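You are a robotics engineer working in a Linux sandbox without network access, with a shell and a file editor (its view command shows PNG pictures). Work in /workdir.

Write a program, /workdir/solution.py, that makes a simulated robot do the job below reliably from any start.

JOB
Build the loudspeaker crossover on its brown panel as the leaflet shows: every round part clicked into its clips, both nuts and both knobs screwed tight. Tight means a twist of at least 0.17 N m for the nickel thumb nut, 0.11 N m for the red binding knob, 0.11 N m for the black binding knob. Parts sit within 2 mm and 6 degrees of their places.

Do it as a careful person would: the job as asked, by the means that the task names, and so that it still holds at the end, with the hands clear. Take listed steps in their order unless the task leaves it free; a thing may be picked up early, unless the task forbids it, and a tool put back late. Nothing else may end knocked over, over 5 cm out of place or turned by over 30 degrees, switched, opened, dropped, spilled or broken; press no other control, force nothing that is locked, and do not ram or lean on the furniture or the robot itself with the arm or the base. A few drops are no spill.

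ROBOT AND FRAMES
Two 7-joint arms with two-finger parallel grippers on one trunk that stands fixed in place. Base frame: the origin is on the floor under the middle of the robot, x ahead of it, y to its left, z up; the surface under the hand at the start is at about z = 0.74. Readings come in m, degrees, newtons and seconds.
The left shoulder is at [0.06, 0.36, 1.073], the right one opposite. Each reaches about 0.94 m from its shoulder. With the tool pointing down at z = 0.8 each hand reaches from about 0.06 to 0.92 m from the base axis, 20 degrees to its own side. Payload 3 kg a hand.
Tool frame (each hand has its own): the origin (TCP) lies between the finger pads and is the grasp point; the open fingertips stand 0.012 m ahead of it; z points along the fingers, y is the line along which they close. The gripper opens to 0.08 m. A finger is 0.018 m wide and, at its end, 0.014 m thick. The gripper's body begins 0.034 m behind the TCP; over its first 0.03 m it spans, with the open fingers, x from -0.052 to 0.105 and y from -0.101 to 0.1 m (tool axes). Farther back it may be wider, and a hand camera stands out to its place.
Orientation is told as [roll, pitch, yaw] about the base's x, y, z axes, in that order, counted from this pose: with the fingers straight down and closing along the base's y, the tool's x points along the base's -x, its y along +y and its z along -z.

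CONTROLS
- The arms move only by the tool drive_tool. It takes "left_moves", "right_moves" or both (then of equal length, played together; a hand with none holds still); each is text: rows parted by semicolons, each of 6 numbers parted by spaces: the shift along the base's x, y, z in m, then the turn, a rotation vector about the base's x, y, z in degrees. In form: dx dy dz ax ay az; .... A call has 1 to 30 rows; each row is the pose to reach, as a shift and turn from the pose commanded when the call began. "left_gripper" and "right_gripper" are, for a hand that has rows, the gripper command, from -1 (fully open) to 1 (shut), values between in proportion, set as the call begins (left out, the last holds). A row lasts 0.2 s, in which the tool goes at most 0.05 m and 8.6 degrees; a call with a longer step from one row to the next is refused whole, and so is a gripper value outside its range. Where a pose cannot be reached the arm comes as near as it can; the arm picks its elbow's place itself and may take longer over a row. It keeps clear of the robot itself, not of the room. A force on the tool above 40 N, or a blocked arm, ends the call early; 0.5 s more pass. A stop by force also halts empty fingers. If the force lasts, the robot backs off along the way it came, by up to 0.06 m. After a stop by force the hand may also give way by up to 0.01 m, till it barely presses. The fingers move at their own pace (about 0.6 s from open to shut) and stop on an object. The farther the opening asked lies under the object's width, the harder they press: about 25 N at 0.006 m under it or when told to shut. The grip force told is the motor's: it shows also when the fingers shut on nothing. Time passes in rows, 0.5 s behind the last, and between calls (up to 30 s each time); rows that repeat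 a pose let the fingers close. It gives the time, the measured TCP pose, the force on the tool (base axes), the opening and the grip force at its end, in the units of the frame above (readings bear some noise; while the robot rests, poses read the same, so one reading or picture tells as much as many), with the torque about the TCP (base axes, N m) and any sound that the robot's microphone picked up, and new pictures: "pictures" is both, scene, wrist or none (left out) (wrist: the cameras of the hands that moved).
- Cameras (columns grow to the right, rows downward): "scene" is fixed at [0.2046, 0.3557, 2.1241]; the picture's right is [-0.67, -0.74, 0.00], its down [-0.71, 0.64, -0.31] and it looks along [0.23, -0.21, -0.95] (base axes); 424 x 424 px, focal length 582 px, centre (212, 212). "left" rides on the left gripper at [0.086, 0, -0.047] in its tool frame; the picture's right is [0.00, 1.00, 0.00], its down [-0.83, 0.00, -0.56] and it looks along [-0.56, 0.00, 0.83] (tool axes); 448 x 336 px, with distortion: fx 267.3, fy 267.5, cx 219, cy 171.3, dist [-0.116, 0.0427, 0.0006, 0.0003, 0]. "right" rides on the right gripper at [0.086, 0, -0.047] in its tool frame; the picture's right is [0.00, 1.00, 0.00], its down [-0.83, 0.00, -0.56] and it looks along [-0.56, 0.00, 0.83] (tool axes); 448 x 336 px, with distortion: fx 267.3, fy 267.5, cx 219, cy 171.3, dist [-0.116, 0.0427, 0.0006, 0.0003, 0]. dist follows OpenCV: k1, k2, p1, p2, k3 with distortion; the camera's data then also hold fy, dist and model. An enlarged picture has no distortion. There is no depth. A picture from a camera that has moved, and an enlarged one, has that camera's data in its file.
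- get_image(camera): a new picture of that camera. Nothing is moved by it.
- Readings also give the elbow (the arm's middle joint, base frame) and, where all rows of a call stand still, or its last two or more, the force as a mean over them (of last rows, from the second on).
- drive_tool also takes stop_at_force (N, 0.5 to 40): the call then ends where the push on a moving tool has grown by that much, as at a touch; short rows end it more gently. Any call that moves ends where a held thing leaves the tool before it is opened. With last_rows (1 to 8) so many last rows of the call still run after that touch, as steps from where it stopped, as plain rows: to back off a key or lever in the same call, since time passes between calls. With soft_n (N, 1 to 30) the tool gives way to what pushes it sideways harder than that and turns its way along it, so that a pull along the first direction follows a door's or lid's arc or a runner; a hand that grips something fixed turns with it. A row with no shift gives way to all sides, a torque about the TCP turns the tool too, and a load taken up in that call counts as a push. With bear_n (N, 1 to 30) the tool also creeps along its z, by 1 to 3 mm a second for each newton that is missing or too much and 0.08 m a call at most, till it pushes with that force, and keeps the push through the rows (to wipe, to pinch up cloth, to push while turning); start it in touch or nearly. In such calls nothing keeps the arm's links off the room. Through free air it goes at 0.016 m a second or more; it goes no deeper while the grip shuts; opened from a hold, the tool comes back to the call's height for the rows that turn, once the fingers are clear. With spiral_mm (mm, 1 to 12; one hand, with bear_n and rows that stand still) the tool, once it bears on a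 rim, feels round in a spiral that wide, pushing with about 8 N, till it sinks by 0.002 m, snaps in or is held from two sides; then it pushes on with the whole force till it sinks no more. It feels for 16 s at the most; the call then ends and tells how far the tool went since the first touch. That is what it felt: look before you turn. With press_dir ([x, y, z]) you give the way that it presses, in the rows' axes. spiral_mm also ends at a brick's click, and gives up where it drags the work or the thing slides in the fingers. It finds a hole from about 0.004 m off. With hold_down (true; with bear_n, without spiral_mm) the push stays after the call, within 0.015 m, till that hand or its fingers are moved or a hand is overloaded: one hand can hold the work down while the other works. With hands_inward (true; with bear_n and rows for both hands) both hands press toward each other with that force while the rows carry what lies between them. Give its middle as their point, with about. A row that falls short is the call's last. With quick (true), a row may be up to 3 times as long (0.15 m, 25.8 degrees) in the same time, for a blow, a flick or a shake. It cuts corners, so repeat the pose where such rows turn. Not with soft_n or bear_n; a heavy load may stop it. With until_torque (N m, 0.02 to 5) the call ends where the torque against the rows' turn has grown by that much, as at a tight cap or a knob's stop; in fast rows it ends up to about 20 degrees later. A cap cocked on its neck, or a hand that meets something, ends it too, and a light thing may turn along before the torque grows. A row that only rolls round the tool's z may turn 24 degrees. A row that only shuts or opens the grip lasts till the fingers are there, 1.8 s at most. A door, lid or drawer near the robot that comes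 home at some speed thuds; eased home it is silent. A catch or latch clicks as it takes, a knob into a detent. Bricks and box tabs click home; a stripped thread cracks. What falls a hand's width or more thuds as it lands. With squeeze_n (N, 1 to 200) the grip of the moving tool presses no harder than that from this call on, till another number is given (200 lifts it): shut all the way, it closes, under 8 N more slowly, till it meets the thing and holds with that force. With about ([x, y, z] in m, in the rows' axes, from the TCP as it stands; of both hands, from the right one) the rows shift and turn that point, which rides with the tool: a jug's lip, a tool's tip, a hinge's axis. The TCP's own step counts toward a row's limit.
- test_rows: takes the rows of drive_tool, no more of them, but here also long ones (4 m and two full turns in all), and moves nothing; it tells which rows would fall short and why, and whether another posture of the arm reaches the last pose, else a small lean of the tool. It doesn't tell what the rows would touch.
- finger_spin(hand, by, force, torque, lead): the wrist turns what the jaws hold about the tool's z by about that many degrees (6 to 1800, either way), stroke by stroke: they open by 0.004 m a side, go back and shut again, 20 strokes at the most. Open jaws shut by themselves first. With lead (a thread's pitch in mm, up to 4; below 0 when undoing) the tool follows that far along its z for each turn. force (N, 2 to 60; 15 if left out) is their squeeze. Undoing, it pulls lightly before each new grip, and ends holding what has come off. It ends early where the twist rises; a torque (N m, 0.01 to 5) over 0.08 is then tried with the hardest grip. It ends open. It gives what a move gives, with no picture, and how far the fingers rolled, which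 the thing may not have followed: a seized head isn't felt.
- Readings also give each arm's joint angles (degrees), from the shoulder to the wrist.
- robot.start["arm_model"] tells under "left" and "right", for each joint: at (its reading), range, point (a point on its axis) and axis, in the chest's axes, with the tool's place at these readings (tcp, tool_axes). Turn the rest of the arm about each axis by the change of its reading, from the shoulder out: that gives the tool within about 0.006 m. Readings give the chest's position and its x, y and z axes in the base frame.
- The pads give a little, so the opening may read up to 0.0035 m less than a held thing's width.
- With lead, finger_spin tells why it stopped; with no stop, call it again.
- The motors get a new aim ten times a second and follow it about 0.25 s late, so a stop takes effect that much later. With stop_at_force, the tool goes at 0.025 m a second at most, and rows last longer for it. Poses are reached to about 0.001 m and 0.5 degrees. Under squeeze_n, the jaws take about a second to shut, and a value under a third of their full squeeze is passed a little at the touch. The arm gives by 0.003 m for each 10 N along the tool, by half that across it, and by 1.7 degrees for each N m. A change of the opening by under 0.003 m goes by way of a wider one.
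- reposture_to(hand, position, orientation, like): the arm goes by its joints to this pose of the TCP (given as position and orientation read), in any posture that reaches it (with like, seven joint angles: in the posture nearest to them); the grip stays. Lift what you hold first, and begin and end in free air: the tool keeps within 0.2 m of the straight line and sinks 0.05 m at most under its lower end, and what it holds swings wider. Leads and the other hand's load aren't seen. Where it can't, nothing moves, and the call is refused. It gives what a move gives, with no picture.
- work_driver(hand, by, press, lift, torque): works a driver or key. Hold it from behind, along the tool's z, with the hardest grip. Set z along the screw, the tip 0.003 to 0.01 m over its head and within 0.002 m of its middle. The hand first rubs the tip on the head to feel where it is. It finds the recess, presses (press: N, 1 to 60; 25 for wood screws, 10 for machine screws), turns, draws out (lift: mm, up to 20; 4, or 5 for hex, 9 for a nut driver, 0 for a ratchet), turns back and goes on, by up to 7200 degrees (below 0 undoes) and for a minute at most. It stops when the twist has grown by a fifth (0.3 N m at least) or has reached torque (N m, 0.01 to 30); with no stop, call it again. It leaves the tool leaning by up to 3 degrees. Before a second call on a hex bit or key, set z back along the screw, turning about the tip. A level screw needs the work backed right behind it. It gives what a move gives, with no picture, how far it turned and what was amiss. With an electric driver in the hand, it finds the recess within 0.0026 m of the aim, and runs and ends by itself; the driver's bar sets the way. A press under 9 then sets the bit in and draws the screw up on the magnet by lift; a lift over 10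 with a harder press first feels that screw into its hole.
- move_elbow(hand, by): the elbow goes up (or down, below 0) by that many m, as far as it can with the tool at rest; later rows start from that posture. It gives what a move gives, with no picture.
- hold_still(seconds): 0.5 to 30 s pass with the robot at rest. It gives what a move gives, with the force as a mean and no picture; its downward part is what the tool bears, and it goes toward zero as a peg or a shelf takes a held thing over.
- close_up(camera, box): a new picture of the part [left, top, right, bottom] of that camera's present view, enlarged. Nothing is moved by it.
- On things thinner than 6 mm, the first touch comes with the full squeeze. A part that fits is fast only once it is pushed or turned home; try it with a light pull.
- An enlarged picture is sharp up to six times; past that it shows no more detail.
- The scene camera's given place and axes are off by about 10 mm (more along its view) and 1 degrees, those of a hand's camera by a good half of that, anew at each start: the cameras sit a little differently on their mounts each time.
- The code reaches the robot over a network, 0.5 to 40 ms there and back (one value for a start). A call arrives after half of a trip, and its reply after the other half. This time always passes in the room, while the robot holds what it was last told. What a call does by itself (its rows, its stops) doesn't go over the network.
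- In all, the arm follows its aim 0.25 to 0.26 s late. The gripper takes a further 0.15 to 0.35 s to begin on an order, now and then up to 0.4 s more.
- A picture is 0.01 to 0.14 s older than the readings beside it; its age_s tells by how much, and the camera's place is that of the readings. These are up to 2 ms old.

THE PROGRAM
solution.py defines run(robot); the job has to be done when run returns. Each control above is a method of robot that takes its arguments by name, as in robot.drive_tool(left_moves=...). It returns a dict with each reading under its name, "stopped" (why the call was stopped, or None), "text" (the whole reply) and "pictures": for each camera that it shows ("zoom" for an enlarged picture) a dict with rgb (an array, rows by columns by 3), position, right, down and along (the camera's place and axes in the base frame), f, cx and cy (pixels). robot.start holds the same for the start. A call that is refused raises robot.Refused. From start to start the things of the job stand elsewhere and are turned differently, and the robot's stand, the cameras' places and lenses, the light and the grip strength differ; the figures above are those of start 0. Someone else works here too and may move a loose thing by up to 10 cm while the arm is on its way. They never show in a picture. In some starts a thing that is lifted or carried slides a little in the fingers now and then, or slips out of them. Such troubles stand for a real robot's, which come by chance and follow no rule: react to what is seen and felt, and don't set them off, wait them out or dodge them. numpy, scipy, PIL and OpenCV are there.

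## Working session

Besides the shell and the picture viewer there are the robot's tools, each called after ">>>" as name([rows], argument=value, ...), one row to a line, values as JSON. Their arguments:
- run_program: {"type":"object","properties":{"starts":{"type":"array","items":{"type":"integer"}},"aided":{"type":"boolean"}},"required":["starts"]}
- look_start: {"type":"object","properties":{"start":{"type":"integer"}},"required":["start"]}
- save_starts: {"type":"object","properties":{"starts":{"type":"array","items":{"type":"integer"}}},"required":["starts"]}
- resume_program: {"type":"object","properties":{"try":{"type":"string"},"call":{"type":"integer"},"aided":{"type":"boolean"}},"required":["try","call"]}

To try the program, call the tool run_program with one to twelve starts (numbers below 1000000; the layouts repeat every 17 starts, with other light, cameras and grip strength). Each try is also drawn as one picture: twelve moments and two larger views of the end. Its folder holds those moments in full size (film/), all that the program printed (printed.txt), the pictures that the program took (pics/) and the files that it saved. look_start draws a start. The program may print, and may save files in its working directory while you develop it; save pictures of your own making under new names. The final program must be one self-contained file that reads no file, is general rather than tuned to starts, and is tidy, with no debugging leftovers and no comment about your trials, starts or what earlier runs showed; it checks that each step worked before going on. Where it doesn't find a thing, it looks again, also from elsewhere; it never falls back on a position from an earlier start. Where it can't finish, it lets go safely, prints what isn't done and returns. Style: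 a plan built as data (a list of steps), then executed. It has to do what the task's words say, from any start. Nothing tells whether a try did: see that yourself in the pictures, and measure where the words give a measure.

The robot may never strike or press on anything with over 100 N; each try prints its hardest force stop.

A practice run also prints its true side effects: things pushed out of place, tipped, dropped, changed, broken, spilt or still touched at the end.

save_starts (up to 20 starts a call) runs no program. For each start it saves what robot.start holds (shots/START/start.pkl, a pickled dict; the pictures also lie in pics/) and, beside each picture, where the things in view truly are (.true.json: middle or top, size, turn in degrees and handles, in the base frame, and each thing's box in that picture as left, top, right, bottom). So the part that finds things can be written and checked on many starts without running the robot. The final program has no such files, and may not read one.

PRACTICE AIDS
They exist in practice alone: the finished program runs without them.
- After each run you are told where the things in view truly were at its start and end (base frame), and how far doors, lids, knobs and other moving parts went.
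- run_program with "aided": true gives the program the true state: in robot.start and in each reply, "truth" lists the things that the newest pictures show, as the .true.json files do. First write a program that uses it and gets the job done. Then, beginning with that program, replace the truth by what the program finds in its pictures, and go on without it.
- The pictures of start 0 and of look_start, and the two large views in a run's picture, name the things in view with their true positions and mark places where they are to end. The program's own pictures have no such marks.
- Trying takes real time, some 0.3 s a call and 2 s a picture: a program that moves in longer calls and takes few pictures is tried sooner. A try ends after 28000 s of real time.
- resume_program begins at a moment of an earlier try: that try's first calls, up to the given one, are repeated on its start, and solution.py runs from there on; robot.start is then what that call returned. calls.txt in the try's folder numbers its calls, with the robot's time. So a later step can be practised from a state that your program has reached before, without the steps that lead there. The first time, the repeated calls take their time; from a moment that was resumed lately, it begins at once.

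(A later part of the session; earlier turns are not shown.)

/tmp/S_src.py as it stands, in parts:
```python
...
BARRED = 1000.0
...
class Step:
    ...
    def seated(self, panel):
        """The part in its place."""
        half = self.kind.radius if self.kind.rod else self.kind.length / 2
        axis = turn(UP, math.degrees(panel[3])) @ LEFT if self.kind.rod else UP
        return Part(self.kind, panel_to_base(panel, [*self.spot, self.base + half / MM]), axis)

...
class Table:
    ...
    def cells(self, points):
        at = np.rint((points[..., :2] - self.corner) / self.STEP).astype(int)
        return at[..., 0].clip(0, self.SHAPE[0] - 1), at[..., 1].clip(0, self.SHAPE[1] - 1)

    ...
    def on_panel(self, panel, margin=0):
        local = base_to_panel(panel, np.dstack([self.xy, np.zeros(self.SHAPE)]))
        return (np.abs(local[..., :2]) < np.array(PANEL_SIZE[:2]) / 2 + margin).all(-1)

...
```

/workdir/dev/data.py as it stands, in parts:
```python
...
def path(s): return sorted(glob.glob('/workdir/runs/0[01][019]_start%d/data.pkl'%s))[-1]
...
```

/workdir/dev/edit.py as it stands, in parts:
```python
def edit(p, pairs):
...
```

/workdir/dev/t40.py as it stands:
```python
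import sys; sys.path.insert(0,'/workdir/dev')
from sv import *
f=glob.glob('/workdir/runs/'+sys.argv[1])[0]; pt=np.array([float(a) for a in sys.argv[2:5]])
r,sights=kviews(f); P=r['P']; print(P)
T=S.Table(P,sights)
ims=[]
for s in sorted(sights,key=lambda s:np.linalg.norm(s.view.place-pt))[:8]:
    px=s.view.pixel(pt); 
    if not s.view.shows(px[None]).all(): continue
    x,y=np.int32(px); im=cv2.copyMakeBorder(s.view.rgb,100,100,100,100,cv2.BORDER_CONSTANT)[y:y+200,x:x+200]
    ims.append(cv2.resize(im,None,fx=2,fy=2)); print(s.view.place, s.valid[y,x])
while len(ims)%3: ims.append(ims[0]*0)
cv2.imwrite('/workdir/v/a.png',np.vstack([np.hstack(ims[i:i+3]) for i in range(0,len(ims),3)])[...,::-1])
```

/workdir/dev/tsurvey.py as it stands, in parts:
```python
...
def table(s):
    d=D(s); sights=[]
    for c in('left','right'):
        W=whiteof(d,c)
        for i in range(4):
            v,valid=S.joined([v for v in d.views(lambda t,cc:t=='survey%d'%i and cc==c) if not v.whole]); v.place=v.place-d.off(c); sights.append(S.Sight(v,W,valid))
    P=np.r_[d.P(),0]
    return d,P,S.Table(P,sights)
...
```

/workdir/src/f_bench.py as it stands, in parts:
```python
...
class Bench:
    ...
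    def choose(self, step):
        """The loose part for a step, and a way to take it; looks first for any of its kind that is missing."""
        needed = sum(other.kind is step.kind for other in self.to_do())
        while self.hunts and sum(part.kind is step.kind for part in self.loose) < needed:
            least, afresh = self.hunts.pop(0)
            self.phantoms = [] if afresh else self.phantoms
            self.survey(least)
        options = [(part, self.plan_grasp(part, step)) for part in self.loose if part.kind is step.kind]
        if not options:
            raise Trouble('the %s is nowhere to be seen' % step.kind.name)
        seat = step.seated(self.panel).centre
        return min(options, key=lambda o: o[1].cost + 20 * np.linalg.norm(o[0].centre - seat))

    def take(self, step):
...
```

>>> run_program(starts=[103,107,109,111,113,114], aided=true)

```text
start 103: the program ran to its end; ended at 908 s after 985 calls; force stops 0; side effects: none; picture: runs/036_start103/film.png
truly, at the start (base frame, m): large air coil middle [0.673, -0.197, 0.765], turned -151.0 degrees; clamp disc middle [0.607, -0.113, 0.762], turned -90.0 degrees; small air coil middle [0.743, -0.105, 0.75], turned 13.0 degrees; clamp disc middle [0.607, -0.201, 0.762], turned -90.0 degrees; red post collar middle [0.359, -0.087, 0.744], turned 0.0 degrees; black post collar middle [0.381, 0.139, 0.744], turned 171.0 degrees; green power resistor middle [0.41, 0.321, 0.747], turned 7.0 degrees; blue film capacitor middle [0.699, 0.127, 0.748], turned 30.0 degrees; white speaker fuse middle [0.725, 0.192, 0.747], turned -36.0 degrees; yellow film capacitor middle [0.593, 0.449, 0.753], turned 93.0 degrees; red tweeter capacitor middle [0.737, 0.319, 0.756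], turned 169.0 degrees; green power resistor middle [0.663, 0.274, 0.759], turned -90.0 degrees; iron-cored coil middle [0.728, 0.387, 0.752], turned 91.0 degrees; nickel thumb nut middle [0.522, -0.264, 0.747], turned -165.0 degrees; nickel thumb nut middle [0.465, -0.237, 0.75], turned -35.0 degrees; red binding knob middle [0.746, -0.015, 0.749], turned -60.0 degrees
truly, at the end (base frame, m): large air coil middle [0.673, -0.197, 0.765], turned -151.0 degrees; clamp disc middle [0.607, -0.113, 0.762], turned -90.0 degrees; small air coil middle [0.743, -0.105, 0.75], turned 13.0 degrees; clamp disc middle [0.607, -0.201, 0.762], turned -90.0 degrees; red post collar middle [0.359, -0.087, 0.744], turned 0.0 degrees; black post collar middle [0.381, 0.139, 0.744], turned 171.0 degrees; green power resistor middle [0.547, 0.008, 0.761], turned -161.0 degrees; blue film capacitor middle [0.502, 0.09, 0.767], turned 90.0 degrees; white speaker fuse middle [0.496, 0.003, 0.766], turned 90.0 degrees; yellow film capacitor middle [0.545, 0.176, 0.772], turned 90.0 degrees; red tweeter capacitor middle [0.55, 0.09, 0.769], turned -90.0 degrees; green power resistor middle [0.4, -0.031, 0.747], turned 180.0 degrees; nickel thumb nut middle [0.522, -0.264, 0.747], turned -165.0 degrees; nickel thumb nut middle [0.465, -0.237, 0.75], turned -35.0 degrees; red binding knob middle [0.746, -0.015, 0.749], turned -60.0 degrees; black binding knob middle [0.734, -0.154, 0.749], turned 178.0 degrees
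FAILED green power resistor the green power resistor is not where it was seen

start 107: the program ran to its end; ended at 916 s after 955 calls; force stops 0; side effects: none; picture: runs/036_start107/film.png
truly, at the start (base frame, m): large air coil middle [0.455, -0.05, 0.753], turned 163.0 degrees; clamp disc middle [0.657, -0.163, 0.762], turned -90.0 degrees; small air coil middle [0.785, -0.21, 0.756], turned 142.0 degrees; clamp disc middle [0.657, -0.251, 0.762], turned -90.0 degrees; red post collar middle [0.78, -0.088, 0.744], turned 4.0 degrees; black post collar middle [0.42, -0.142, 0.744], turned 174.0 degrees; green power resistor middle [0.737, 0.271, 0.759], turned -41.0 degrees; blue film capacitor middle [0.634, 0.338, 0.76], turned -138.0 degrees; white speaker fuse middle [0.499, 0.363, 0.747], turned 172.0 degrees; yellow film capacitor middle [0.733, 0.056, 0.753], turned 104.0 degrees; red tweeter capacitor middle [0.767, 0.152, 0.75], turned -128.0 degrees; green power resistor middle [0.793, -0.007, 0.747], turned 71.0 degrees; iron-cored coil middle [0.705, 0.42, 0.752], turned 143.0 degrees; nickel thumb nut middle [0.672, -0.314, 0.747], turned 77.0 degrees; nickel thumb nut middle [0.578, -0.24, 0.759], turned -95.0 degrees; red binding knob middle [0.538, -0.299, 0.749], turned -84.0 degrees
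truly, at the end (base frame, m): clamp disc middle [0.657, -0.163, 0.762], turned -90.0 degrees; small air coil middle [0.785, -0.21, 0.756], turned 142.0 degrees; clamp disc middle [0.657, -0.251, 0.762], turned -90.0 degrees; red post collar middle [0.78, -0.088, 0.744], turned 4.0 degrees; black post collar middle [0.42, -0.142, 0.744], turned 174.0 degrees; green power resistor middle [0.621, -0.047, 0.766], turned -90.0 degrees; blue film capacitor middle [0.553, 0.04, 0.767], turned 90.0 degrees; white speaker fuse middle [0.547, -0.046, 0.766], turned -90.0 degrees; yellow film capacitor middle [0.595, 0.125, 0.772], turned 90.0 degrees; red tweeter capacitor middle [0.601, 0.039, 0.769], turned -90.0 degrees; green power resistor middle [0.584, -0.046, 0.766], turned -90.0 degrees; iron-cored coil middle [0.548, 0.126, 0.771], turned 90.0 degrees; nickel thumb nut middle [0.672, -0.314, 0.747], turned 77.0 degrees; nickel thumb nut middle [0.578, -0.24, 0.759], turned -95.0 degrees; red binding knob middle [0.538, -0.299, 0.749], turned -84.0 degrees; black binding knob middle [0.475, -0.242, 0.749], turned 37.0 degrees

start 109: the program ran to its end; ended at 1320 s after 1395 calls; force stops 0; side effects: xo core on the floor; picture: runs/036_start109/film.png
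truly, at the start (base frame, m): large air coil middle [0.754, -0.008, 0.753], turned 133.0 degrees; clamp disc middle [0.65, -0.209, 0.762], turned -91.0 degrees; small air coil middle [0.805, -0.314, 0.75], turned -151.0 degrees; clamp disc middle [0.648, -0.297, 0.762], turned -91.0 degrees; red post collar middle [0.799, -0.166, 0.744], turned -135.0 degrees; black post collar middle [0.792, -0.1, 0.744], turned -48.0 degrees; green power resistor middle [0.512, 0.266, 0.747], turned -126.0 degrees; blue film capacitor middle [0.489, 0.046, 0.748], turned -149.0 degrees; white speaker fuse middle [0.622, 0.326, 0.754], turned 106.0 degrees; yellow film capacitor middle [0.489, 0.344, 0.753], turned -42.0 degrees; red tweeter capacitor middle [0.796, 0.128, 0.75], turned 117.0 degrees; green power resistor middle [0.724, -0.107, 0.747], turned 115.0 degrees; iron-cored coil middle [0.726, 0.361, 0.752], turned -131.0 degrees; nickel thumb nut middle [0.699, -0.37, 0.747], turned 163.0 degrees; nickel thumb nut middle [0.603, -0.227, 0.759], turned -72.0 degrees; red binding knob middle [0.481, -0.323, 0.749], turned 24.0 degrees
truly, at the end (base frame, m): large air coil middle [0.754, -0.008, 0.753], turned 133.0 degrees; clamp disc middle [0.65, -0.209, 0.762], turned -91.0 degrees; small air coil middle [0.805, -0.314, 0.75], turned -151.0 degrees; clamp disc middle [0.648, -0.297, 0.762], turned -91.0 degrees; red post collar middle [0.799, -0.166, 0.744], turned -135.0 degrees; black post collar middle [0.792, -0.1, 0.744], turned -48.0 degrees; green power resistor middle [0.62, -0.096, 0.766], turned -90.0 degrees; white speaker fuse middle [0.546, -0.096, 0.766], turned 90.0 degrees; yellow film capacitor middle [0.595, 0.077, 0.772], turned -90.0 degrees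; red tweeter capacitor middle [0.6, -0.01, 0.769], turned 90.0 degrees; green power resistor middle [0.583, -0.096, 0.766], turned 90.0 degrees; nickel thumb nut middle [0.699, -0.37, 0.747], turned 163.0 degrees; nickel thumb nut middle [0.603, -0.227, 0.759], turned -72.0 degrees; red binding knob middle [0.481, -0.323, 0.749], turned 24.0 degrees; black binding knob middle [0.487, -0.206, 0.749], turned 175.0 degrees; amplifier heat sink middle [0.59, 0.69, 0.773], turned -90.0 degrees
FAILED iron-cored coil something was heard to fall, and the iron-cored coil is not to be found

start 111: the program ran to its end; ended at 1042 s after 1096 calls; force stops 0; side effects: none; picture: runs/036_start111/film.png
truly, at the start (base frame, m): large air coil middle [0.725, -0.22, 0.762], turned -101.0 degrees; clamp disc middle [0.607, -0.263, 0.762], turned -90.0 degrees; small air coil middle [0.461, -0.406, 0.75], turned 136.0 degrees; clamp disc middle [0.607, -0.351, 0.762], turned -90.0 degrees; red post collar middle [0.728, -0.021, 0.744], turned -119.0 degrees; black post collar middle [0.717, -0.41, 0.744], turned 1.0 degrees; green power resistor middle [0.774, 0.26, 0.747], turned 125.0 degrees; blue film capacitor middle [0.414, -0.001, 0.748], turned 74.0 degrees; white speaker fuse middle [0.457, 0.167, 0.747], turned -78.0 degrees; yellow film capacitor middle [0.458, 0.266, 0.759], turned 169.0 degrees; red tweeter capacitor middle [0.608, 0.175, 0.762], turned 68.0 degrees; green power resistor middle [0.775, 0.113, 0.747], turned 90.0 degrees; iron-cored coil middle [0.616, 0.281, 0.752], turned -179.0 degrees; nickel thumb nut middle [0.427, -0.337, 0.747], turned -28.0 degrees; nickel thumb nut middle [0.692, -0.068, 0.747], turned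 35.0 degrees; red binding knob middle [0.743, -0.325, 0.749], turned -22.0 degrees
truly, at the end (base frame, m): large air coil middle [0.725, -0.22, 0.762], turned -101.0 degrees; clamp disc middle [0.607, -0.263, 0.762], turned -90.0 degrees; small air coil middle [0.461, -0.406, 0.75], turned 136.0 degrees; clamp disc middle [0.607, -0.351, 0.762], turned -90.0 degrees; red post collar middle [0.728, -0.021, 0.744], turned -119.0 degrees; black post collar middle [0.717, -0.41, 0.744], turned 1.0 degrees; green power resistor middle [0.54, -0.14, 0.761], turned -4.0 degrees; blue film capacitor middle [0.502, -0.061, 0.767], turned 90.0 degrees; white speaker fuse middle [0.496, -0.145, 0.766], turned 90.0 degrees; yellow film capacitor middle [0.545, 0.026, 0.772], turned 90.0 degrees; red tweeter capacitor middle [0.55, -0.061, 0.769], turned 90.0 degrees; green power resistor middle [0.4, -0.179, 0.747], turned 0.0 degrees; iron-cored coil middle [0.498, 0.026, 0.771], turned -90.0 degrees; nickel thumb nut middle [0.427, -0.337, 0.747], turned -28.0 degrees; nickel thumb nut middle [0.692, -0.068, 0.747], turned 35.0 degrees; red binding knob middle [0.743, -0.325, 0.749], turned -22.0 degrees
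FAILED green power resistor the left arm lost what it held

start 113: the program ran to its end; ended at 1016 s after 1046 calls; force stops 0; side effects: none; picture: runs/036_start113/film.png
truly, at the start (base frame, m): large air coil middle [0.805, -0.261, 0.753], turned -8.0 degrees; clamp disc middle [0.657, -0.113, 0.762], turned -90.0 degrees; small air coil middle [0.588, -0.094, 0.762], turned 3.0 degrees; clamp disc middle [0.657, -0.201, 0.762], turned -90.0 degrees; red post collar middle [0.47, -0.133, 0.744], turned 168.0 degrees; black post collar middle [0.456, 0.091, 0.744], turned -12.0 degrees; green power resistor middle [0.533, 0.449, 0.747], turned 66.0 degrees; blue film capacitor middle [0.682, 0.458, 0.748], turned 112.0 degrees; white speaker fuse middle [0.498, 0.199, 0.747], turned 103.0 degrees; yellow film capacitor middle [0.749, -0.029, 0.753], turned -34.0 degrees; red tweeter capacitor middle [0.742, 0.209, 0.75], turned -111.0 degrees; green power resistor middle [0.624, 0.412, 0.759], turned 158.0 degrees; iron-cored coil middle [0.735, 0.327, 0.764], turned 28.0 degrees; nickel thumb nut middle [0.649, -0.263, 0.747], turned -95.0 degrees; nickel thumb nut middle [0.642, -0.073, 0.759], turned 90.0 degrees; red binding knob middle [0.822, -0.144, 0.749], turned 161.0 degrees
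truly, at the end (base frame, m): large air coil middle [0.805, -0.261, 0.753], turned -8.0 degrees; clamp disc middle [0.657, -0.113, 0.762], turned -90.0 degrees; small air coil middle [0.588, -0.094, 0.762], turned 3.0 degrees; clamp disc middle [0.657, -0.201, 0.762], turned -90.0 degrees; black post collar middle [0.456, 0.091, 0.744], turned -12.0 degrees; yellow film capacitor middle [0.596, 0.176, 0.772], turned -90.0 degrees; red tweeter capacitor middle [0.601, 0.089, 0.769], turned -90.0 degrees; green power resistor middle [0.45, -0.06, 0.747], turned 0.0 degrees; nickel thumb nut middle [0.649, -0.263, 0.747], turned -95.0 degrees; nickel thumb nut middle [0.642, -0.073, 0.759], turned 90.0 degrees; red binding knob middle [0.822, -0.144, 0.749], turned 161.0 degrees; black binding knob middle [0.594, -0.259, 0.749], turned -7.0 degrees; brass thumb nut middle [0.607, 0.567, 0.759], turned -90.0 degrees; black hardware carrier middle [0.645, 0.565, 0.749], turned -90.0 degrees
FAILED green power resistor let go on purpose

start 114: the program ran to its end; ended at 1067 s after 1123 calls; force stops 0; side effects: none; picture: runs/036_start114/film.png
truly, at the start (base frame, m): large air coil middle [0.768, 0.053, 0.753], turned -73.0 degrees; clamp disc middle [0.657, -0.063, 0.762], turned -90.0 degrees; small air coil middle [0.772, -0.218, 0.75], turned -70.0 degrees; clamp disc middle [0.657, -0.151, 0.762], turned -90.0 degrees; red post collar middle [0.384, 0.013, 0.744], turned 4.0 degrees; black post collar middle [0.797, -0.099, 0.744], turned -21.0 degrees; green power resistor middle [0.477, 0.472, 0.747], turned -113.0 degrees; blue film capacitor middle [0.701, 0.304, 0.76], turned -137.0 degrees; white speaker fuse middle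 [0.828, 0.455, 0.747], turned 85.0 degrees; yellow film capacitor middle [0.801, 0.425, 0.753], turned 76.0 degrees; red tweeter capacitor middle [0.789, 0.285, 0.75], turned 0.0 degrees; green power resistor middle [0.458, 0.31, 0.747], turned 5.0 degrees; iron-cored coil middle [0.483, 0.373, 0.752], turned 140.0 degrees; nickel thumb nut middle [0.559, -0.202, 0.747], turned -174.0 degrees; nickel thumb nut middle [0.622, -0.227, 0.747], turned 16.0 degrees; red binding knob middle [0.471, -0.061, 0.749], turned 10.0 degrees
truly, at the end (base frame, m): large air coil middle [0.768, 0.053, 0.753], turned -73.0 degrees; clamp disc middle [0.657, -0.063, 0.762], turned -90.0 degrees; small air coil middle [0.772, -0.218, 0.75], turned -70.0 degrees; clamp disc middle [0.657, -0.151, 0.762], turned -90.0 degrees; black post collar middle [0.797, -0.099, 0.744], turned -21.0 degrees; yellow film capacitor middle [0.594, 0.225, 0.772], turned 90.0 degrees; red tweeter capacitor middle [0.599, 0.139, 0.769], turned 90.0 degrees; nickel thumb nut middle [0.559, -0.202, 0.747], turned -174.0 degrees; nickel thumb nut middle [0.622, -0.227, 0.747], turned 16.0 degrees; grey capacitor carrier middle [0.645, 0.386, 0.754], turned -90.0 degrees
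```

```bash
cd /workdir; for s in 103 107 109 111 113 114; do echo == $s; grep -E "DROP|RECOVERED|FAILED|TROUBLE|search|TRUTH|found|thud" runs/036_start$s/log.txt | grep -v "on purpose" | sed -E 's/array//g; s/np.float64//g; s/([0-9]\.[0-9]{3})[0-9]+/\1/g; s/ +/ /g' | cut -c1-190; done
```

```text
== 103
214/108 found 17 of 17 []
237/168 DROP white speaker fuse way [ 0.026 -0.04 ] [ 0.524 -0.038 0.815]
262/183 TRUTH [([0.525, -0.08, 0.759], 180)]
262/183 search white speaker fuse [ 0.523 -0.038 0.74 ] (([ 0.526 , -0.080, 0.758]), ([-0.042, 0.999 , -0.010]), (0.633))
313/237 RECOVERED white speaker fuse 69
334/262 DROP green power resistor near [-0.009 -0.018] [ 0.526 -0.014 0.813]
359/278 TRUTH [([0.548, 0.008, 0.761], 43), ([0.663, 0.274, 0.759], 0)]
359/278 search green power resistor [ 0.526 -0.014 0.74 ] (([0.548, 0.008, 0.761 ]), ([-0.943, -0.331, 0.003]), (0.529))
387/302 TRUTH [([0.548, 0.008, 0.761], 43), ([0.642, 0.327, 0.759], 74)]
387/302 search green power resistor [0.663 0.273 0.758] (([0.642, 0.327, 0.758]), ([-0.067, 0.997, -0.009]), (0.588))
387/302 TROUBLE the green power resistor is not where it was seen 
561/488 FAILED green power resistor the green power resistor is not where it was seen
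582/513 DROP blue film capacitor descent [-0.001 0.001] [0.501 0.089 0.810]
607/528 TRUTH [([0.502, 0.09, 0.773], 0)]
607/528 search blue film capacitor [0.501 0.089 0.74 ] (([0.502, 0.089, 0.773 ]), ([-0.001, 0.999, -0.013]), (0.671))
641/562 RECOVERED blue film capacitor 49
664/588 DROP red tweeter capacitor way [-0.016 -0.006] [0.533 0.084 0.82 ]
689/604 TRUTH [([0.411, 0.219, 0.75], 177)]
689/604 search red tweeter capacitor [0.532 0.084 0.74 ] (([0.411, 0.218, 0.749]), ([ 0.886, 0.463, -0.010]), (0.692))
748/660 RECOVERED red tweeter capacitor 72
799/723 DROP iron-cored coil descent [ 0. -0.] [0.496 0.173 0.799]
824/738 TRUTH [([0.498, 0.177, 0.771], 22)]
824/738 search iron-cored coil [0.496 0.174 0.74 ] (([0.498, 0.176, 0.770]), ([-0.006, 1. , 0.001]), (0.664))
852/770 RECOVERED iron-cored coil 48
873/796 DROP yellow film capacitor near [0.006 0.006] [0.549 0.181 0.823]
898/812 TRUTH [([0.534, 0.18, 0.778], 72)]
898/812 search yellow film capacitor [0.548 0.180 0.74 ] (([0.534, 0.179, 0.777]), ([ 0.756, -0.472, -0.452]), (0.642))
984/906 RECOVERED yellow film capacitor 109
== 107
214/108 found 17 of 17 []
238/170 DROP white speaker fuse way [-0.011 0.05 ] [0.536 0.004 0.814]
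263/188 TRUTH []
263/188 search white speaker fuse [0.535 0.004 0.74 ] (([0.477, 0.030, 0.747]), ([ 0.478 , -0.878, -0.001]), (0.663))
316/244 RECOVERED white speaker fuse 74
364/302 DROP green power resistor descent [-0.002 0. ] [ 0.581 -0.046 0.798 ]
389/319 TRUTH [([0.737, 0.271, 0.759], 0), ([0.583, -0.046, 0.772], 14)]
389/319 search green power resistor [ 0.581 -0.046 0.74 ] (([ 0.583, -0.046, 0.772]), ([0.009, 1. , 0.001]), (0.648))
423/353 RECOVERED green power resistor 51
452/390 DROP green power resistor way [ 0.059 -0.016] [ 0.679 -0.067 0.815]
477/406 TRUTH [([0.679, -0.062, 0.761], 3), ([0.584, -0.046, 0.766], 23)]
477/406 search green power resistor [ 0.679 -0.062 0.74 ] (([ 0.679, -0.062, 0.761]), ([-0.005, -0.999, 0.012]), (0.512))
556/497 RECOVERED green power resistor 107
604/557 DROP blue film capacitor way [0.039 0.043] [0.590 0.078 0.816]
629/574 TRUTH [([0.593, 0.087, 0.775], 55)]
629/574 search blue film capacitor [0.590 0.078 0.74 ] (([0.592, 0.087, 0.775]), ([ 0.482, -0.573, -0.661]), (0.503))
710/669 RECOVERED blue film capacitor 112
733/702 DROP red tweeter capacitor descent [-0. 0.] [0.599 0.038 0.796]
758/718 TRUTH [([0.601, 0.039, 0.776], 2)]
758/718 search red tweeter capacitor [0.6 0.038 0.74 ] (([0.600, 0.039, 0.776]), ([ 0.004, 0.999, -0.017]), (0.722))
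792/752 RECOVERED red tweeter capacitor 50
815/780 DROP iron-cored coil descent [-0.001 0.001] [0.549 0.122 0.821]
840/796 TRUTH [([0.549, 0.125, 0.771], 22)]
840/796 search iron-cored coil [0.548 0.125 0.74 ] (([0.548, 0.125, 0.770]), ([ 0.003, 1. , -0.003]), (0.709))
869/830 RECOVERED iron-cored coil 50
893/857 DROP yellow film capacitor descent [0. 0.001] [0.596 0.129 0.821]
918/874 TRUTH [([0.596, 0.125, 0.78], 2)]
918/874 search yellow film capacitor [0.595 0.123 0.74 ] (([0.595, 0.125, 0.78 ]), ([0.000, 0.999, 0.024]), (0.746))
953/912 RECOVERED yellow film capacitor 55
== 109
214/109 found 17 of 17 []
236/170 DROP white speaker fuse near [0.012 0.022] [ 0.556 -0.077 0.813]
261/186 TRUTH [([0.567, -0.074, 0.761], 70)]
261/186 search white speaker fuse [ 0.556 -0.073 0.74 ] (([ 0.566, -0.073, 0.761]), ([ 0.000, -0.999, -0.010]), (0.542))
271/213 TROUBLE the fingers met something beside the white speaker fuse 
351/298 RECOVERED white speaker fuse 128
373/329 DROP green power resistor descent [-0.001 0.001] [ 0.582 -0.096 0.807]
398/345 TRUTH [([0.512, 0.266, 0.747], 23), ([0.583, -0.096, 0.772], 1)]
398/345 search green power resistor [ 0.582 -0.096 0.74 ] (([ 0.582, -0.096, 0.771]), ([-0.003, 1. , -0.001]), (0.635))
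432/382 RECOVERED green power resistor 53
456/410 TROUBLE the left arm lost what it held 
479/424 TRUTH [([0.583, -0.096, 0.766], 8)]
479/424 search green power resistor [0.542 0.172 0.74 ] (([0.500, 0.252, 0.746]), ([-0.537, -0.843, -0.001]), (0.714))
499/449 DROP green power resistor descent [ 0.001 -0. ] [ 0.619 -0.095 0.807]
524/465 TRUTH [([0.62, -0.095, 0.772], 160), ([0.583, -0.096, 0.766], 8)]
524/465 search green power resistor [ 0.619 -0.095 0.74 ] (([ 0.620, -0.095, 0.772 ]), ([-0.000, 1. , -0.001]), (0.711))
557/499 RECOVERED green power resistor 50
577/522 DROP blue film capacitor way [ 0.02 -0.036] [ 0.574 -0.043 0.816]
602/538 TRUTH [([0.575, -0.046, 0.762], 70)]
602/538 search blue film capacitor [ 0.573 -0.045 0.74 ] (([ 0.575, -0.045, 0.761]), ([-0.147, -0.989, 0.006]), (0.503))
679/624 RECOVERED blue film capacitor 102
729/686 DROP red tweeter capacitor way [0.094 0.021] [0.692 0.010 0.820]
754/702 TRUTH [([0.692, 0.012, 0.764], 1)]
754/702 search red tweeter capacitor [0.692 0.012 0.74 ] (([0.692, 0.011, 0.764]), ([ 0.000, 1. , -0.008]), (0.658))
812/762 RECOVERED red tweeter capacitor 75
834/788 DROP iron-cored coil way [-0.03 0.012] [0.517 0.084 0.822]
836/790 drive_tool ['heard: thud, thud'] thud, thud
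859/804 TRUTH []
859/804 search iron-cored coil [0.516 0.087 0.74 ] (([0.547, 0.075, 0.764]), ([0.006, 0.999, 0.011]), (0.525))
886/837 TRUTH []
886/837 search iron-cored coil [0.547 0.075 0.764] []
886/837 TROUBLE the iron-cored coil is not where it was seen 
1000/913 found 1 of 2 []
1116/1013 found 2 of 2 [('iron-core', (0.44))]
1143/1060 TRUTH []
1143/1060 search iron-cored coil [0.539 0.076 0.755] []
1143/1060 TROUBLE the iron-cored coil is not where it was seen 
1258/1145 found 2 of 2 [('iron-core', (0.37))]
1284/1192 TRUTH []
1284/1192 search iron-cored coil [0.568 0.080 0.797] []
1284/1192 TROUBLE the iron-cored coil is not where it was seen 
1284/1192 FAILED iron-cored coil something was heard to fall, and the iron-cored coil is not to be found
1308/1238 DROP yellow film capacitor near [-0.011 0.013] [0.584 0.089 0.826]
1333/1254 TRUTH [([0.594, 0.083, 0.776], 40)]
1333/1254 search yellow film capacitor [0.584 0.088 0.74 ] (([0.594, 0.082, 0.776]), ([0.133, 0.921, 0.364]), (0.744))
1393/1317 RECOVERED yellow film capacitor 78
== 111
214/108 found 17 of 17 []
264/204 DROP white speaker fuse near [ 0.006 -0.007] [ 0.503 -0.155 0.814]
289/221 TRUTH [([0.458, -0.12, 0.747], 137)]
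289/221 search white speaker fuse [ 0.504 -0.152 0.74 ] (([ 0.457, -0.119, 0.747]), ([ 0.034, -0.999, 0.010]), (0.630))
371/310 RECOVERED white speaker fuse 106
394/342 DROP green power resistor near [0.004 0.02 ] [ 0.535 -0.127 0.816]
419/358 TRUTH [([0.54, -0.14, 0.761], 176), ([0.775, 0.113, 0.747], 67)]
419/358 search green power resistor [ 0.536 -0.126 0.74 ] (([ 0.539, -0.139, 0.761]), ([ 0.997, -0.075, -0.004]), (0.556))
584/536 TROUBLE the left arm lost what it held 
607/550 TRUTH [([0.54, -0.14, 0.761], 176), ([0.4, -0.179, 0.747], 67)]
607/550 search green power resistor [ 0.399 -0.178 0.74 ] (([ 0.399, -0.178, 0.747]), ([-1. , 0.004, 0.001]), (0.661))
631/578 FAILED green power resistor the left arm lost what it held
653/604 DROP blue film capacitor near [-0.013 -0.004] [ 0.491 -0.065 0.819]
678/619 TRUTH [([0.444, -0.096, 0.748], 102)]
678/619 search blue film capacitor [ 0.490 -0.065 0.74 ] (([ 0.443, -0.095, 0.748]), ([ 0.313, -0.949, -0.007]), (0.671))
734/676 RECOVERED blue film capacitor 72
785/735 DROP red tweeter capacitor descent [-0. 0.002] [ 0.549 -0.058 0.817]
810/751 TRUTH [([0.55, -0.059, 0.777], 1)]
810/751 search red tweeter capacitor [ 0.55 -0.057 0.74 ] (([ 0.549, -0.059, 0.777]), ([-0.006, 1. , -0.000]), (0.719))
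847/790 RECOVERED red tweeter capacitor 55
899/850 DROP iron-cored coil way [-0.037 0.057] [0.462 0.083 0.824]
924/865 TRUTH [([0.462, 0.084, 0.752], 4)]
924/865 search iron-cored coil [0.462 0.084 0.74 ] (([0.461, 0.083, 0.752]), ([ 0.061, 0.998, -0.002]), (0.668))
983/927 RECOVERED iron-cored coil 78
1007/961 DROP yellow film capacitor near [0.002 0.008] [0.546 0.034 0.827]
1032/977 TRUTH [([0.546, 0.032, 0.776], 50)]
1032/977 search yellow film capacitor [0.545 0.033 0.74 ] (([0.544, 0.031, 0.776]), ([-0.023, 0.933, 0.357]), (0.741))
1095/1039 RECOVERED yellow film capacitor 78
== 113
214/110 found 17 of 17 []
240/156 TRUTH []
240/156 search white speaker fuse [0.498 0.199 0.747] (([0.456, 0.243, 0.747]), ([ 0.243, -0.969, 0.010]), (0.663))
240/156 TROUBLE the white speaker fuse is not where it was seen 
264/192 DROP white speaker fuse way [0.063 0.014] [0.608 0.018 0.815]
289/208 TRUTH [([0.633, 0.004, 0.761], 147)]
289/208 search white speaker fuse [0.609 0.016 0.74 ] (([0.633, 0.004, 0.761]), ([ 0.986, -0.165, 0.011]), (0.634))
374/310 RECOVERED white speaker fuse 118
396/339 DROP green power resistor near [-0.013 -0.008] [ 0.569 -0.003 0.813]
421/355 TRUTH [([0.568, 0.006, 0.77], 76)]
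421/355 search green power resistor [ 0.569 -0.003 0.74 ] (([0.567, 0.006, 0.770]), ([ 0.714, -0.58 , -0.390]), (0.631))
642/604 DROP blue film capacitor near [ 0.001 -0.003] [0.553 0.083 0.815]
667/623 TRUTH [([0.553, 0.087, 0.771], 12)]
667/623 search blue film capacitor [0.554 0.086 0.74 ] (([0.552, 0.087, 0.771]), ([-0.018, 0.980, -0.195]), (0.635))
725/678 RECOVERED blue film capacitor 74
748/707 DROP red tweeter capacitor descent [-0. 0.001] [0.601 0.092 0.817 ]
773/723 TRUTH [([0.6, 0.09, 0.776], 2)]
773/723 search red tweeter capacitor [0.602 0.088 0.74 ] (([0.600, 0.090, 0.776]), ([ 0.004, 1. , -0.005]), (0.733))
806/758 RECOVERED red tweeter capacitor 50
854/817 DROP iron-cored coil near [0.001 0.012] [0.546 0.188 0.825]
879/833 TRUTH [([0.548, 0.189, 0.776], 73)]
879/833 search iron-cored coil [0.546 0.189 0.74 ] (([0.548 , 0.189 , 0.775]), ([0.158, 0.913, 0.373]), (0.755))
935/895 RECOVERED iron-cored coil 78
960/931 DROP yellow film capacitor descent [0. 0.001] [0.594 0.178 0.802]
985/948 TRUTH [([0.595, 0.179, 0.78], 15)]
985/948 search yellow film capacitor [0.593 0.177 0.74 ] (([0.594, 0.178, 0.78 ]), ([-0.037, 0.984, 0.169]), (0.746))
1044/1012 RECOVERED yellow film capacitor 81
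== 114
214/108 found 17 of 17 []
264/203 DROP white speaker fuse way [0.01 0.044] [0.555 0.095 0.811]
289/218 TRUTH [([0.551, 0.092, 0.761], 153)]
289/218 search white speaker fuse [0.555 0.096 0.74 ] (([0.550, 0.091, 0.761]), ([ 0.761, -0.647, 0.002]), (0.576))
378/331 RECOVERED white speaker fuse 128
401/364 DROP green power resistor descent [-0. -0.002] [0.580 0.053 0.797]
426/380 TRUTH [([0.585, 0.054, 0.774], 51)]
426/380 search green power resistor [0.581 0.052 0.74 ] (([0.584, 0.054, 0.775]), ([0.106, 0.988, 0.108]), (0.643))
461/419 RECOVERED green power resistor 55
483/449 DROP green power resistor way [ 0.008 -0.053] [0.629 0.003 0.813]
508/466 TRUTH [([0.637, -0.007, 0.76], 45)]
508/466 search green power resistor [0.628 0.001 0.74 ] (([ 0.636, -0.007 , 0.760]), ([0.007, 0.998, 0.060]), (0.599))
562/524 RECOVERED green power resistor 75
583/552 DROP blue film capacitor near [0.012 0. ] [0.565 0.136 0.817]
608/568 TRUTH [([0.572, 0.142, 0.762], 2)]
608/568 search blue film capacitor [0.564 0.141 0.74 ] []
721/630 found 4 of 4 [('blue film', (0.54))]
779/705 RECOVERED blue film capacitor 152
803/735 DROP red tweeter capacitor way [ 0.112 -0.02 ] [0.71 0.119 0.818]
828/752 TRUTH [([0.71, 0.12, 0.75], 0)]
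828/752 search red tweeter capacitor [0.709 0.118 0.74 ] (([0.709, 0.119, 0.750]), ([ 0.004, -1. , 0.000]), (0.642))
913/843 RECOVERED red tweeter capacitor 108
936/870 DROP iron-cored coil way [0.041 0.026] [0.589 0.250 0.822]
961/886 TRUTH [([0.594, 0.234, 0.775], 88)]
961/886 search iron-cored coil [0.589 0.251 0.74 ] (([0.593, 0.234, 0.775]), ([0.137, 0.921 , 0.364]), (0.640))
1019/963 RECOVERED iron-cored coil 93
1039/991 DROP yellow film capacitor near [-0. 0.006] [0.594 0.231 0.831]
1064/1007 TRUTH [([0.594, 0.229, 0.781], 73)]
1064/1007 search yellow film capacitor [0.595 0.231 0.74 ] (([0.593, 0.229, 0.781]), ([-0.009, 0.989, 0.141]), (0.731))
1122/1064 RECOVERED yellow film capacitor 73
```

```bash
cd /workdir; f(){ awk -F/ -v a=$2 -v b=$3 '$1+0>=a && $1+0<=b' runs/036_start$1/log.txt | grep -E "grasp|look|rest|TROUBLE|down" | sed -E 's/ +/ /g' | cut -c1-150 | head -$4; }; f 103 359 470 16; echo; f 111 419 520 14; echo; f 113 421 560 24; python3 dev/t40.py 036_start103/k0359_search.pkl 0.548 0.008 0.761; cp v/a.png v/b.png;  python3 dev/t40.py 036_start113/k0421_search.pkl 0.568 0.006 0.77; python3 -c "
import cv2,numpy as np
cv2.imwrite('/workdir/v/a.png',np.vstack([cv2.imread('/workdir/v/b.png'),cv2.imread('/workdir/v/a.png')]))"
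```

```text
359/278 grasp left cost 14.7 [0.6657 0.2738 0.7666] [ 0. 0. -0.] 0.0 held [2. 0. 8.]
366/291 look green power resistor 0.14 moved [24.3 -1.8 9.1] [-0.02 1. 0.02] TRUE err [ 46. -55. 8.6] tilt 74
387/302 TROUBLE the green power resistor is not where it was seen 
388/306 grasp left cost 19.4 [0.6418 0.3351 0.7665] [ 0. -0. 0.] -86.0 held [-8. 0. 8.]
394/314 look green power resistor 0.79 moved [-0.6 0. 0.5] [-0.07 1. 0.01] TRUE err [-0.3 0.1 -0. ] tilt 74
398/319 down False [-0.8 -0.4 0.2] [0.2 0.1 0.1]
402/322 rest 1.7 [ 0.4078 -0.0304 0.7544] [-0. 0. 0.] -180.0
413/339 grasp left cost 9.5 [ 0.3997 -0.0289 0.7544] [ 0. -0. 0.] 180.0 held [0. 0. 7.]
419/344 look green power resistor 0.7 moved [ 0.8 -0.7 -0.2] [1. 0. 0.02] TRUE err [0.4 0.4 0.2] tilt 70
425/351 down False [ 0.2 0.4 -0.3] [ 0. 0.1 -0.3]
429/354 rest 1.7 [ 0.4005 -0.0312 0.7546] [-0. 0. 0.] -180.0
438/364 grasp left cost 9.9 [ 0.3997 -0.0307 0.7544] [ 0. -0. 0.] -180.0 held [0. 0. 8.]
444/370 look green power resistor 0.71 moved [-0.4 -0.3 -0.4] [1. 0. 0.01] TRUE err [-0.7 1. -1. ] tilt 67
448/375 down False [ 0.5 -0.6 0.6] [-0.8 -0.8 0.3]
452/378 rest 1.7 [ 0.4 -0.0306 0.7534] [-0. 1. 0.] -180.0
461/388 grasp left cost 9.9 [ 0.4008 -0.0302 0.7549] [ 0. -0. 0.] -180.0 held [0. 0. 8.]

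419/358 grasp left cost 16.0 [0.7715 0.1129 0.7557] [ 0. -10. 0.] 0.0 held [-2. -0. 9.5]
426/369 look green power resistor 0.75 moved [-0.2 0.2 -0.2] [-0.01 -1. 0.01] TRUE err [-0. 0.2 -0.5] tilt 67
430/375 down False [-0. -0.1 -0.3] [ 0.2 -0.2 0.3]
434/378 rest 1.6 [ 0.3996 -0.1784 0.7572] [ 0. -0. 0.] -90.0
446/396 grasp left cost 12.5 [ 0.3997 -0.1812 0.7552] [-0. -0. 0.] -178.0 held [ 0. -0. 9.5]
452/402 look green power resistor 0.76 moved [-0.1 1.5 0.8] [-1. 0.01 0.01] TRUE err [-0.4 0.3 -0.6] tilt 70
461/410 down False [-0.1 -0.5 -0.2] [0. 0.6 0. ]
465/414 rest 1.6 [ 0.3988 -0.1796 0.7536] [ 0. -0. 0.] -180.0
474/424 grasp left cost 11.1 [ 0.4006 -0.1783 0.754 ] [-0. -0. 0.] -180.0 held [ 0. -0. 7.]
480/429 look green power resistor 0.75 moved [-1.1 0.1 -1.2] [-1. 0. 0.01] TRUE err [-0.5 -0.2 -1.2] tilt 67
484/434 down False [ 1. 1. -0.2] [ 0.3 -0.5 -0.6]
488/438 rest 1.6 [ 0.3998 -0.1799 0.7551] [ 0. -0. 0.] -180.0
497/447 grasp left cost 11.1 [ 0.4009 -0.1803 0.754 ] [ 0. 0. -0.] -180.0 held [0. 0. 7.]
503/453 look green power resistor 0.74 moved [-0.9 -0.1 -0.2] [-1. 0. 0.] TRUE err [ 0. 0.6 -0.2] tilt 64

421/355 grasp left cost 18.0 [0.6241 0.4122 0.7663] [-0. -0. 0.] 38.0 held [-0. -0. 7.]
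428/368 look green power resistor 0.73 moved [ 0.3 0.6 -1. ] [-0.92 0.38 -0. ] TRUE err [ 0.4 0.7 -0.6] tilt 0
433/374 down False [ 0.2 -0.3 0.6] [ 0.4 -0.4 0.2]
437/378 rest 1.6 [ 0.4507 -0.0597 0.7541] [ 0. -0. 0.] -120.0
448/397 grasp left cost 14.7 [ 0.4498 -0.0602 0.7545] [ 0. -0. 0.] -92.0 held [0. 0. 9.5]
454/403 look green power resistor 0.74 moved [0.3 1.7 1. ] [ 1. 0. -0.] TRUE err [ 0.1 -0.5 -1. ] tilt 0
460/410 down False [0.5 0. 0.5] [-0.7 0. 0.3]
464/413 rest 1.6 [ 0.4508 -0.0604 0.7547] [ 0. -0. 0.] -90.0
473/423 grasp left cost 14.7 [ 0.45 -0.061 0.7553] [ 0. -0. 0.] -89.0 held [0. 0. 9.5]
479/429 look green power resistor 0.73 moved [0.1 0.5 0.2] [ 1. -0.01 -0. ] TRUE err [ 0.1 -0.5 -1. ] tilt 0
484/435 down False [ 0.9 -0.9 1.1] [ 0.3 0.1 -0.2]
488/438 rest 1.6 [ 0.4505 -0.059 0.7536] [ 0. -0. 0.] -90.0
497/449 grasp left cost 14.7 [ 0.451 -0.0607 0.7551] [ 0. -0. 0.] -88.0 held [0. 0. 9.5]
503/454 look green power resistor 0.72 moved [-0.1 1. 0.7] [ 1. -0. -0.] TRUE err [-0.2 0.3 -0.7] tilt 0
508/460 down False [-1.2 0.6 -0.3] [-0.3 -0.4 0.2]
512/464 rest 1.6 [ 0.4507 -0.0598 0.7552] [ 0. -0. 0.] -90.0
521/474 grasp left cost 13.8 [ 0.4526 -0.0612 0.7542] [ 0. -0. 0.] -89.0 held [0. 0. 8.]
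527/480 look green power resistor 0.73 moved [-0.1 0.5 -0.1] [ 1. -0. -0.] TRUE err [ 0.4 0.3 -0.8] tilt 0
531/486 down False [ 0.2 -0.5 0.9] [0.4 0.5 0.4]
535/489 rest 1.6 [ 0.4504 -0.0599 0.7539] [ 0. -0. 0.] -90.0
544/499 grasp left cost 13.8 [ 0.4508 -0.0613 0.7542] [ 0. -0. 0.] -89.0 held [0. 0. 8.]
550/504 look green power resistor 0.71 moved [ 0.5 1.3 -0.1] [ 1. -0. -0.01] TRUE err [ 0.3 -0. -0.9] tilt 0
557/511 down False [-0.4 -0.4 0.3] [-0.2 0.1 -0.3]
[0.5599 0.0897 0.754  0.0002]
[ 0.7392 -0.0114  1.0113] True
[0.3049 0.0531 1.0107] True
[ 0.3043 -0.0868  1.0118] True
[0.6104 0.0901 0.754  0.0025]
[ 0.7695 -0.0041  0.9993] True
[0.3599 0.0644 1.0004] True
[ 0.3572 -0.0739  1.0023] True
```

View /workdir/v/a.png

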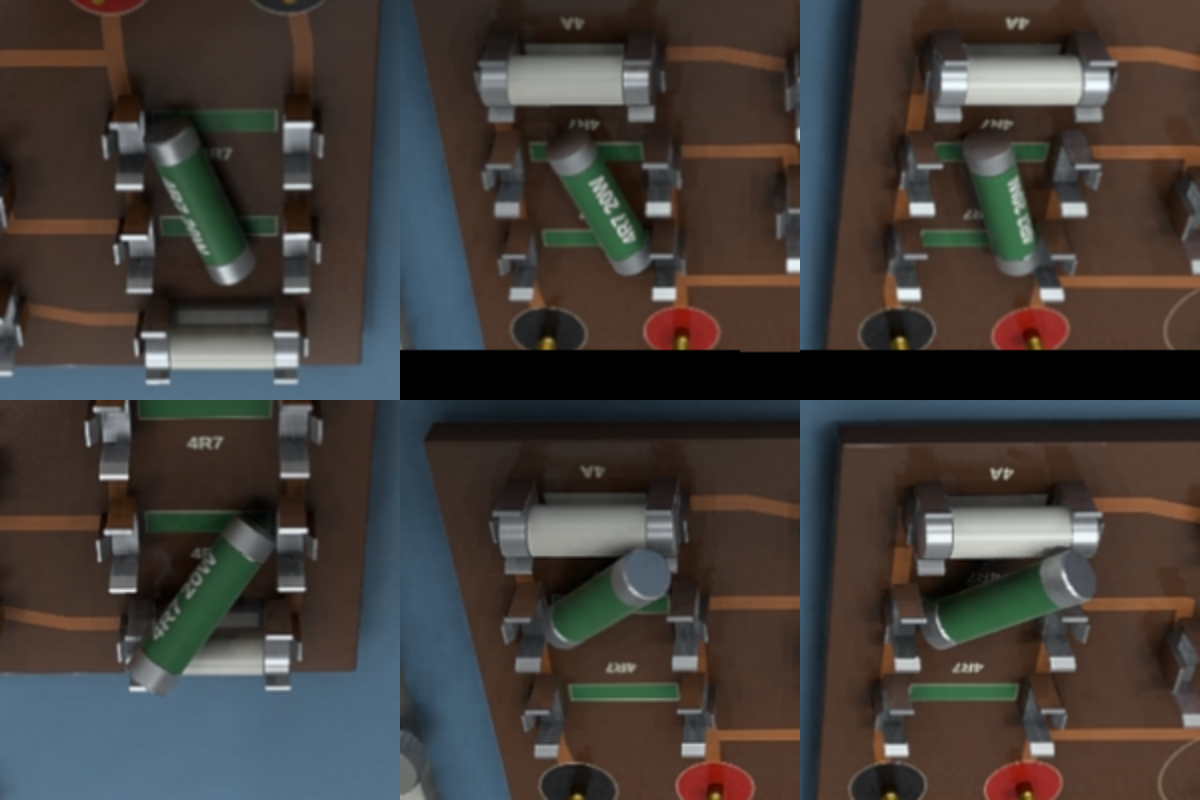

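```bash
cd /workdir; cat > /tmp/e2.py <<'E'
import sys; sys.path.insert(0,'dev')
from edit import edit
edit('src/f_bench.py',[
("""        seat = step.seated(self.panel).centre
        return min(options, key=lambda o: o[1].cost + 20 * np.linalg.norm(o[0].centre - seat))
""","""        seat, in_the_way = step.seated(self.panel).centre, self.table.on_panel(self.panel, 10)
        return min(options, key=lambda o: o[1].cost + 20 * np.linalg.norm(o[0].centre - seat) -
                   BARRED / 5 * in_the_way[self.table.cells(o[0].centre)])
"""),
("""        \"\"\"The loose part for a step, and a way to take it; looks first for any of its kind that is missing.\"\"\"""",
"""        \"\"\"The loose part for a step, and a way to take it. Any of its kind that is missing is looked for first, and
        one that lies on the panel goes before its twin.\"\"\""""),
])
E
python3 /tmp/e2.py; grep -l "best_grasp\|plan_grasp" dev/t*.py; sed -n 1,25p dev/t23.py
```

```text
dev/t10.py
dev/t34.py
"""Scores of close looks, by view; and the seat hypothesis at inspections."""
import sys,re; sys.path.insert(0,'/workdir/dev')
from sv import *
from multiprocessing import Pool
def one(f):
    r,sg=kviews(f); name,c,a,m=r['part']; t=r['truth']; k=KIND[name]
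    comp=[np.ravel(S.in_view(k,c[None],a[None],s,.5)).round(2) for s in sg]
    e=None if t is None else np.linalg.norm(c-t['centre'])*1000
    return name,m,'%-22s %-12s m %.2f %s err %s'%(f[5:-9],name[:12],m,' '.join(map(str,comp)),e and round(e,1))
if __name__=='__main__':
    with Pool(2) as p: R=p.map(one,sorted(glob.glob('runs/02[12]*/k*_look.pkl')),1)
    for r in sorted(R,key=lambda r:r[1])[:45]: print(r[2])
    print(len(R))
```

```bash
cd /workdir; for s in 103 107 109 111 113 114; do awk '/DROP/{d=1; printf "%s: ", $3 $4} d&&/grasp/{printf "[%s] ", $5} d&&/ look /{for(i=1;i<=NF;i++) if($i=="moved") printf "m%s ", $(i-1)} d&&/ rest /{printf "REST "} d&&/down True/{printf "MET "} d&&/RECOVERED|FAILED/{print ""; d=0}' runs/036_start$s/log.txt | cut -c1-150; done
```

```text
whitespeaker: [2.7] m0.89 m0.82 
greenpower: [14.7] m0.14 [19.4] m0.79 REST [9.5] m0.7 REST [9.9] m0.71 REST [9.9] m0.71 REST [9.5] m0.71 REST [9.9] m0.71 REST [9.9] m0.69 REST 
bluefilm: [2.1] m0.77 m0.79 
redtweeter: [3.3] m0.73 m0.77 
iron-coredcoil: [1.6] m0.78 m0.79 
yellowfilm: [21.4] m0.78 REST [2.0] m0.83 m0.72 
whitespeaker: [2.4] m0.84 m0.75 
greenpower: [2.6] m0.7 m0.72 
greenpower: [14.7] m0.69 REST [2.6] m0.79 m0.75 
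bluefilm: [30.0] m0.71 REST [2.0] m0.74 m0.78 
redtweeter: [1.6] m0.74 m0.72 
iron-coredcoil: [1.6] m0.75 m0.79 
yellowfilm: [2.7] m0.8 m0.78 
whitespeaker: [31.9] m0.75 MET [36.2] m0.83 REST [1.6] m0.85 m0.83 
greenpower: [2.6] m0.75 m0.75 
greenpower: [2.7] m0.8 m0.74 
bluefilm: [23.7] m0.78 REST [2.3] m0.86 m0.79 
redtweeter: [3.2] m0.78 m0.8 
iron-coredcoil: [1.7] m0.43 [23.9] m0.31 [1.6] m0.31 
yellowfilm: [4.1] m0.82 m0.77 
whitespeaker: [13.7] m0.85 REST [2.7] m0.88 m0.82 
greenpower: [16.0] m0.75 REST [12.5] m0.76 REST [11.1] m0.75 REST [11.1] m0.74 REST [11.1] m0.75 REST [11.2] m0.78 REST [11.1] m0.74 REST [13.7] m0.79
bluefilm: [3.6] m0.75 m0.74 
redtweeter: [1.6] m0.78 m0.77 
iron-coredcoil: [3.1] m0.81 m0.8 
yellowfilm: [4.4] m0.7 m0.81 
whitespeaker: [16.8] m0.74 REST [2.8] m0.84 m0.79 
greenpower: [18.0] m0.73 REST [14.7] m0.74 REST [14.7] m0.73 REST [14.7] m0.72 REST [13.8] m0.73 REST [13.8] m0.71 REST [13.8] m0.72 REST [14.7] m0.72
bluefilm: [3.1] m0.78 m0.74 
redtweeter: [1.6] m0.82 m0.72 
iron-coredcoil: [10.8] m0.79 m0.76 
yellowfilm: [3.8] m0.84 m0.74 
whitespeaker: [22.3] m0.8 REST [2.4] m0.83 m0.85 
greenpower: [2.4] m0.73 m0.69 
greenpower: [1.9] m0.7 m0.71 
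bluefilm: [5.2] m0.73 m0.8 
redtweeter: [13.6] m0.72 REST [1.8] m0.81 m0.75 
iron-coredcoil: [4.2] m0.82 m0.76 
yellowfilm: [2.9] m0.83 m0.72 
```

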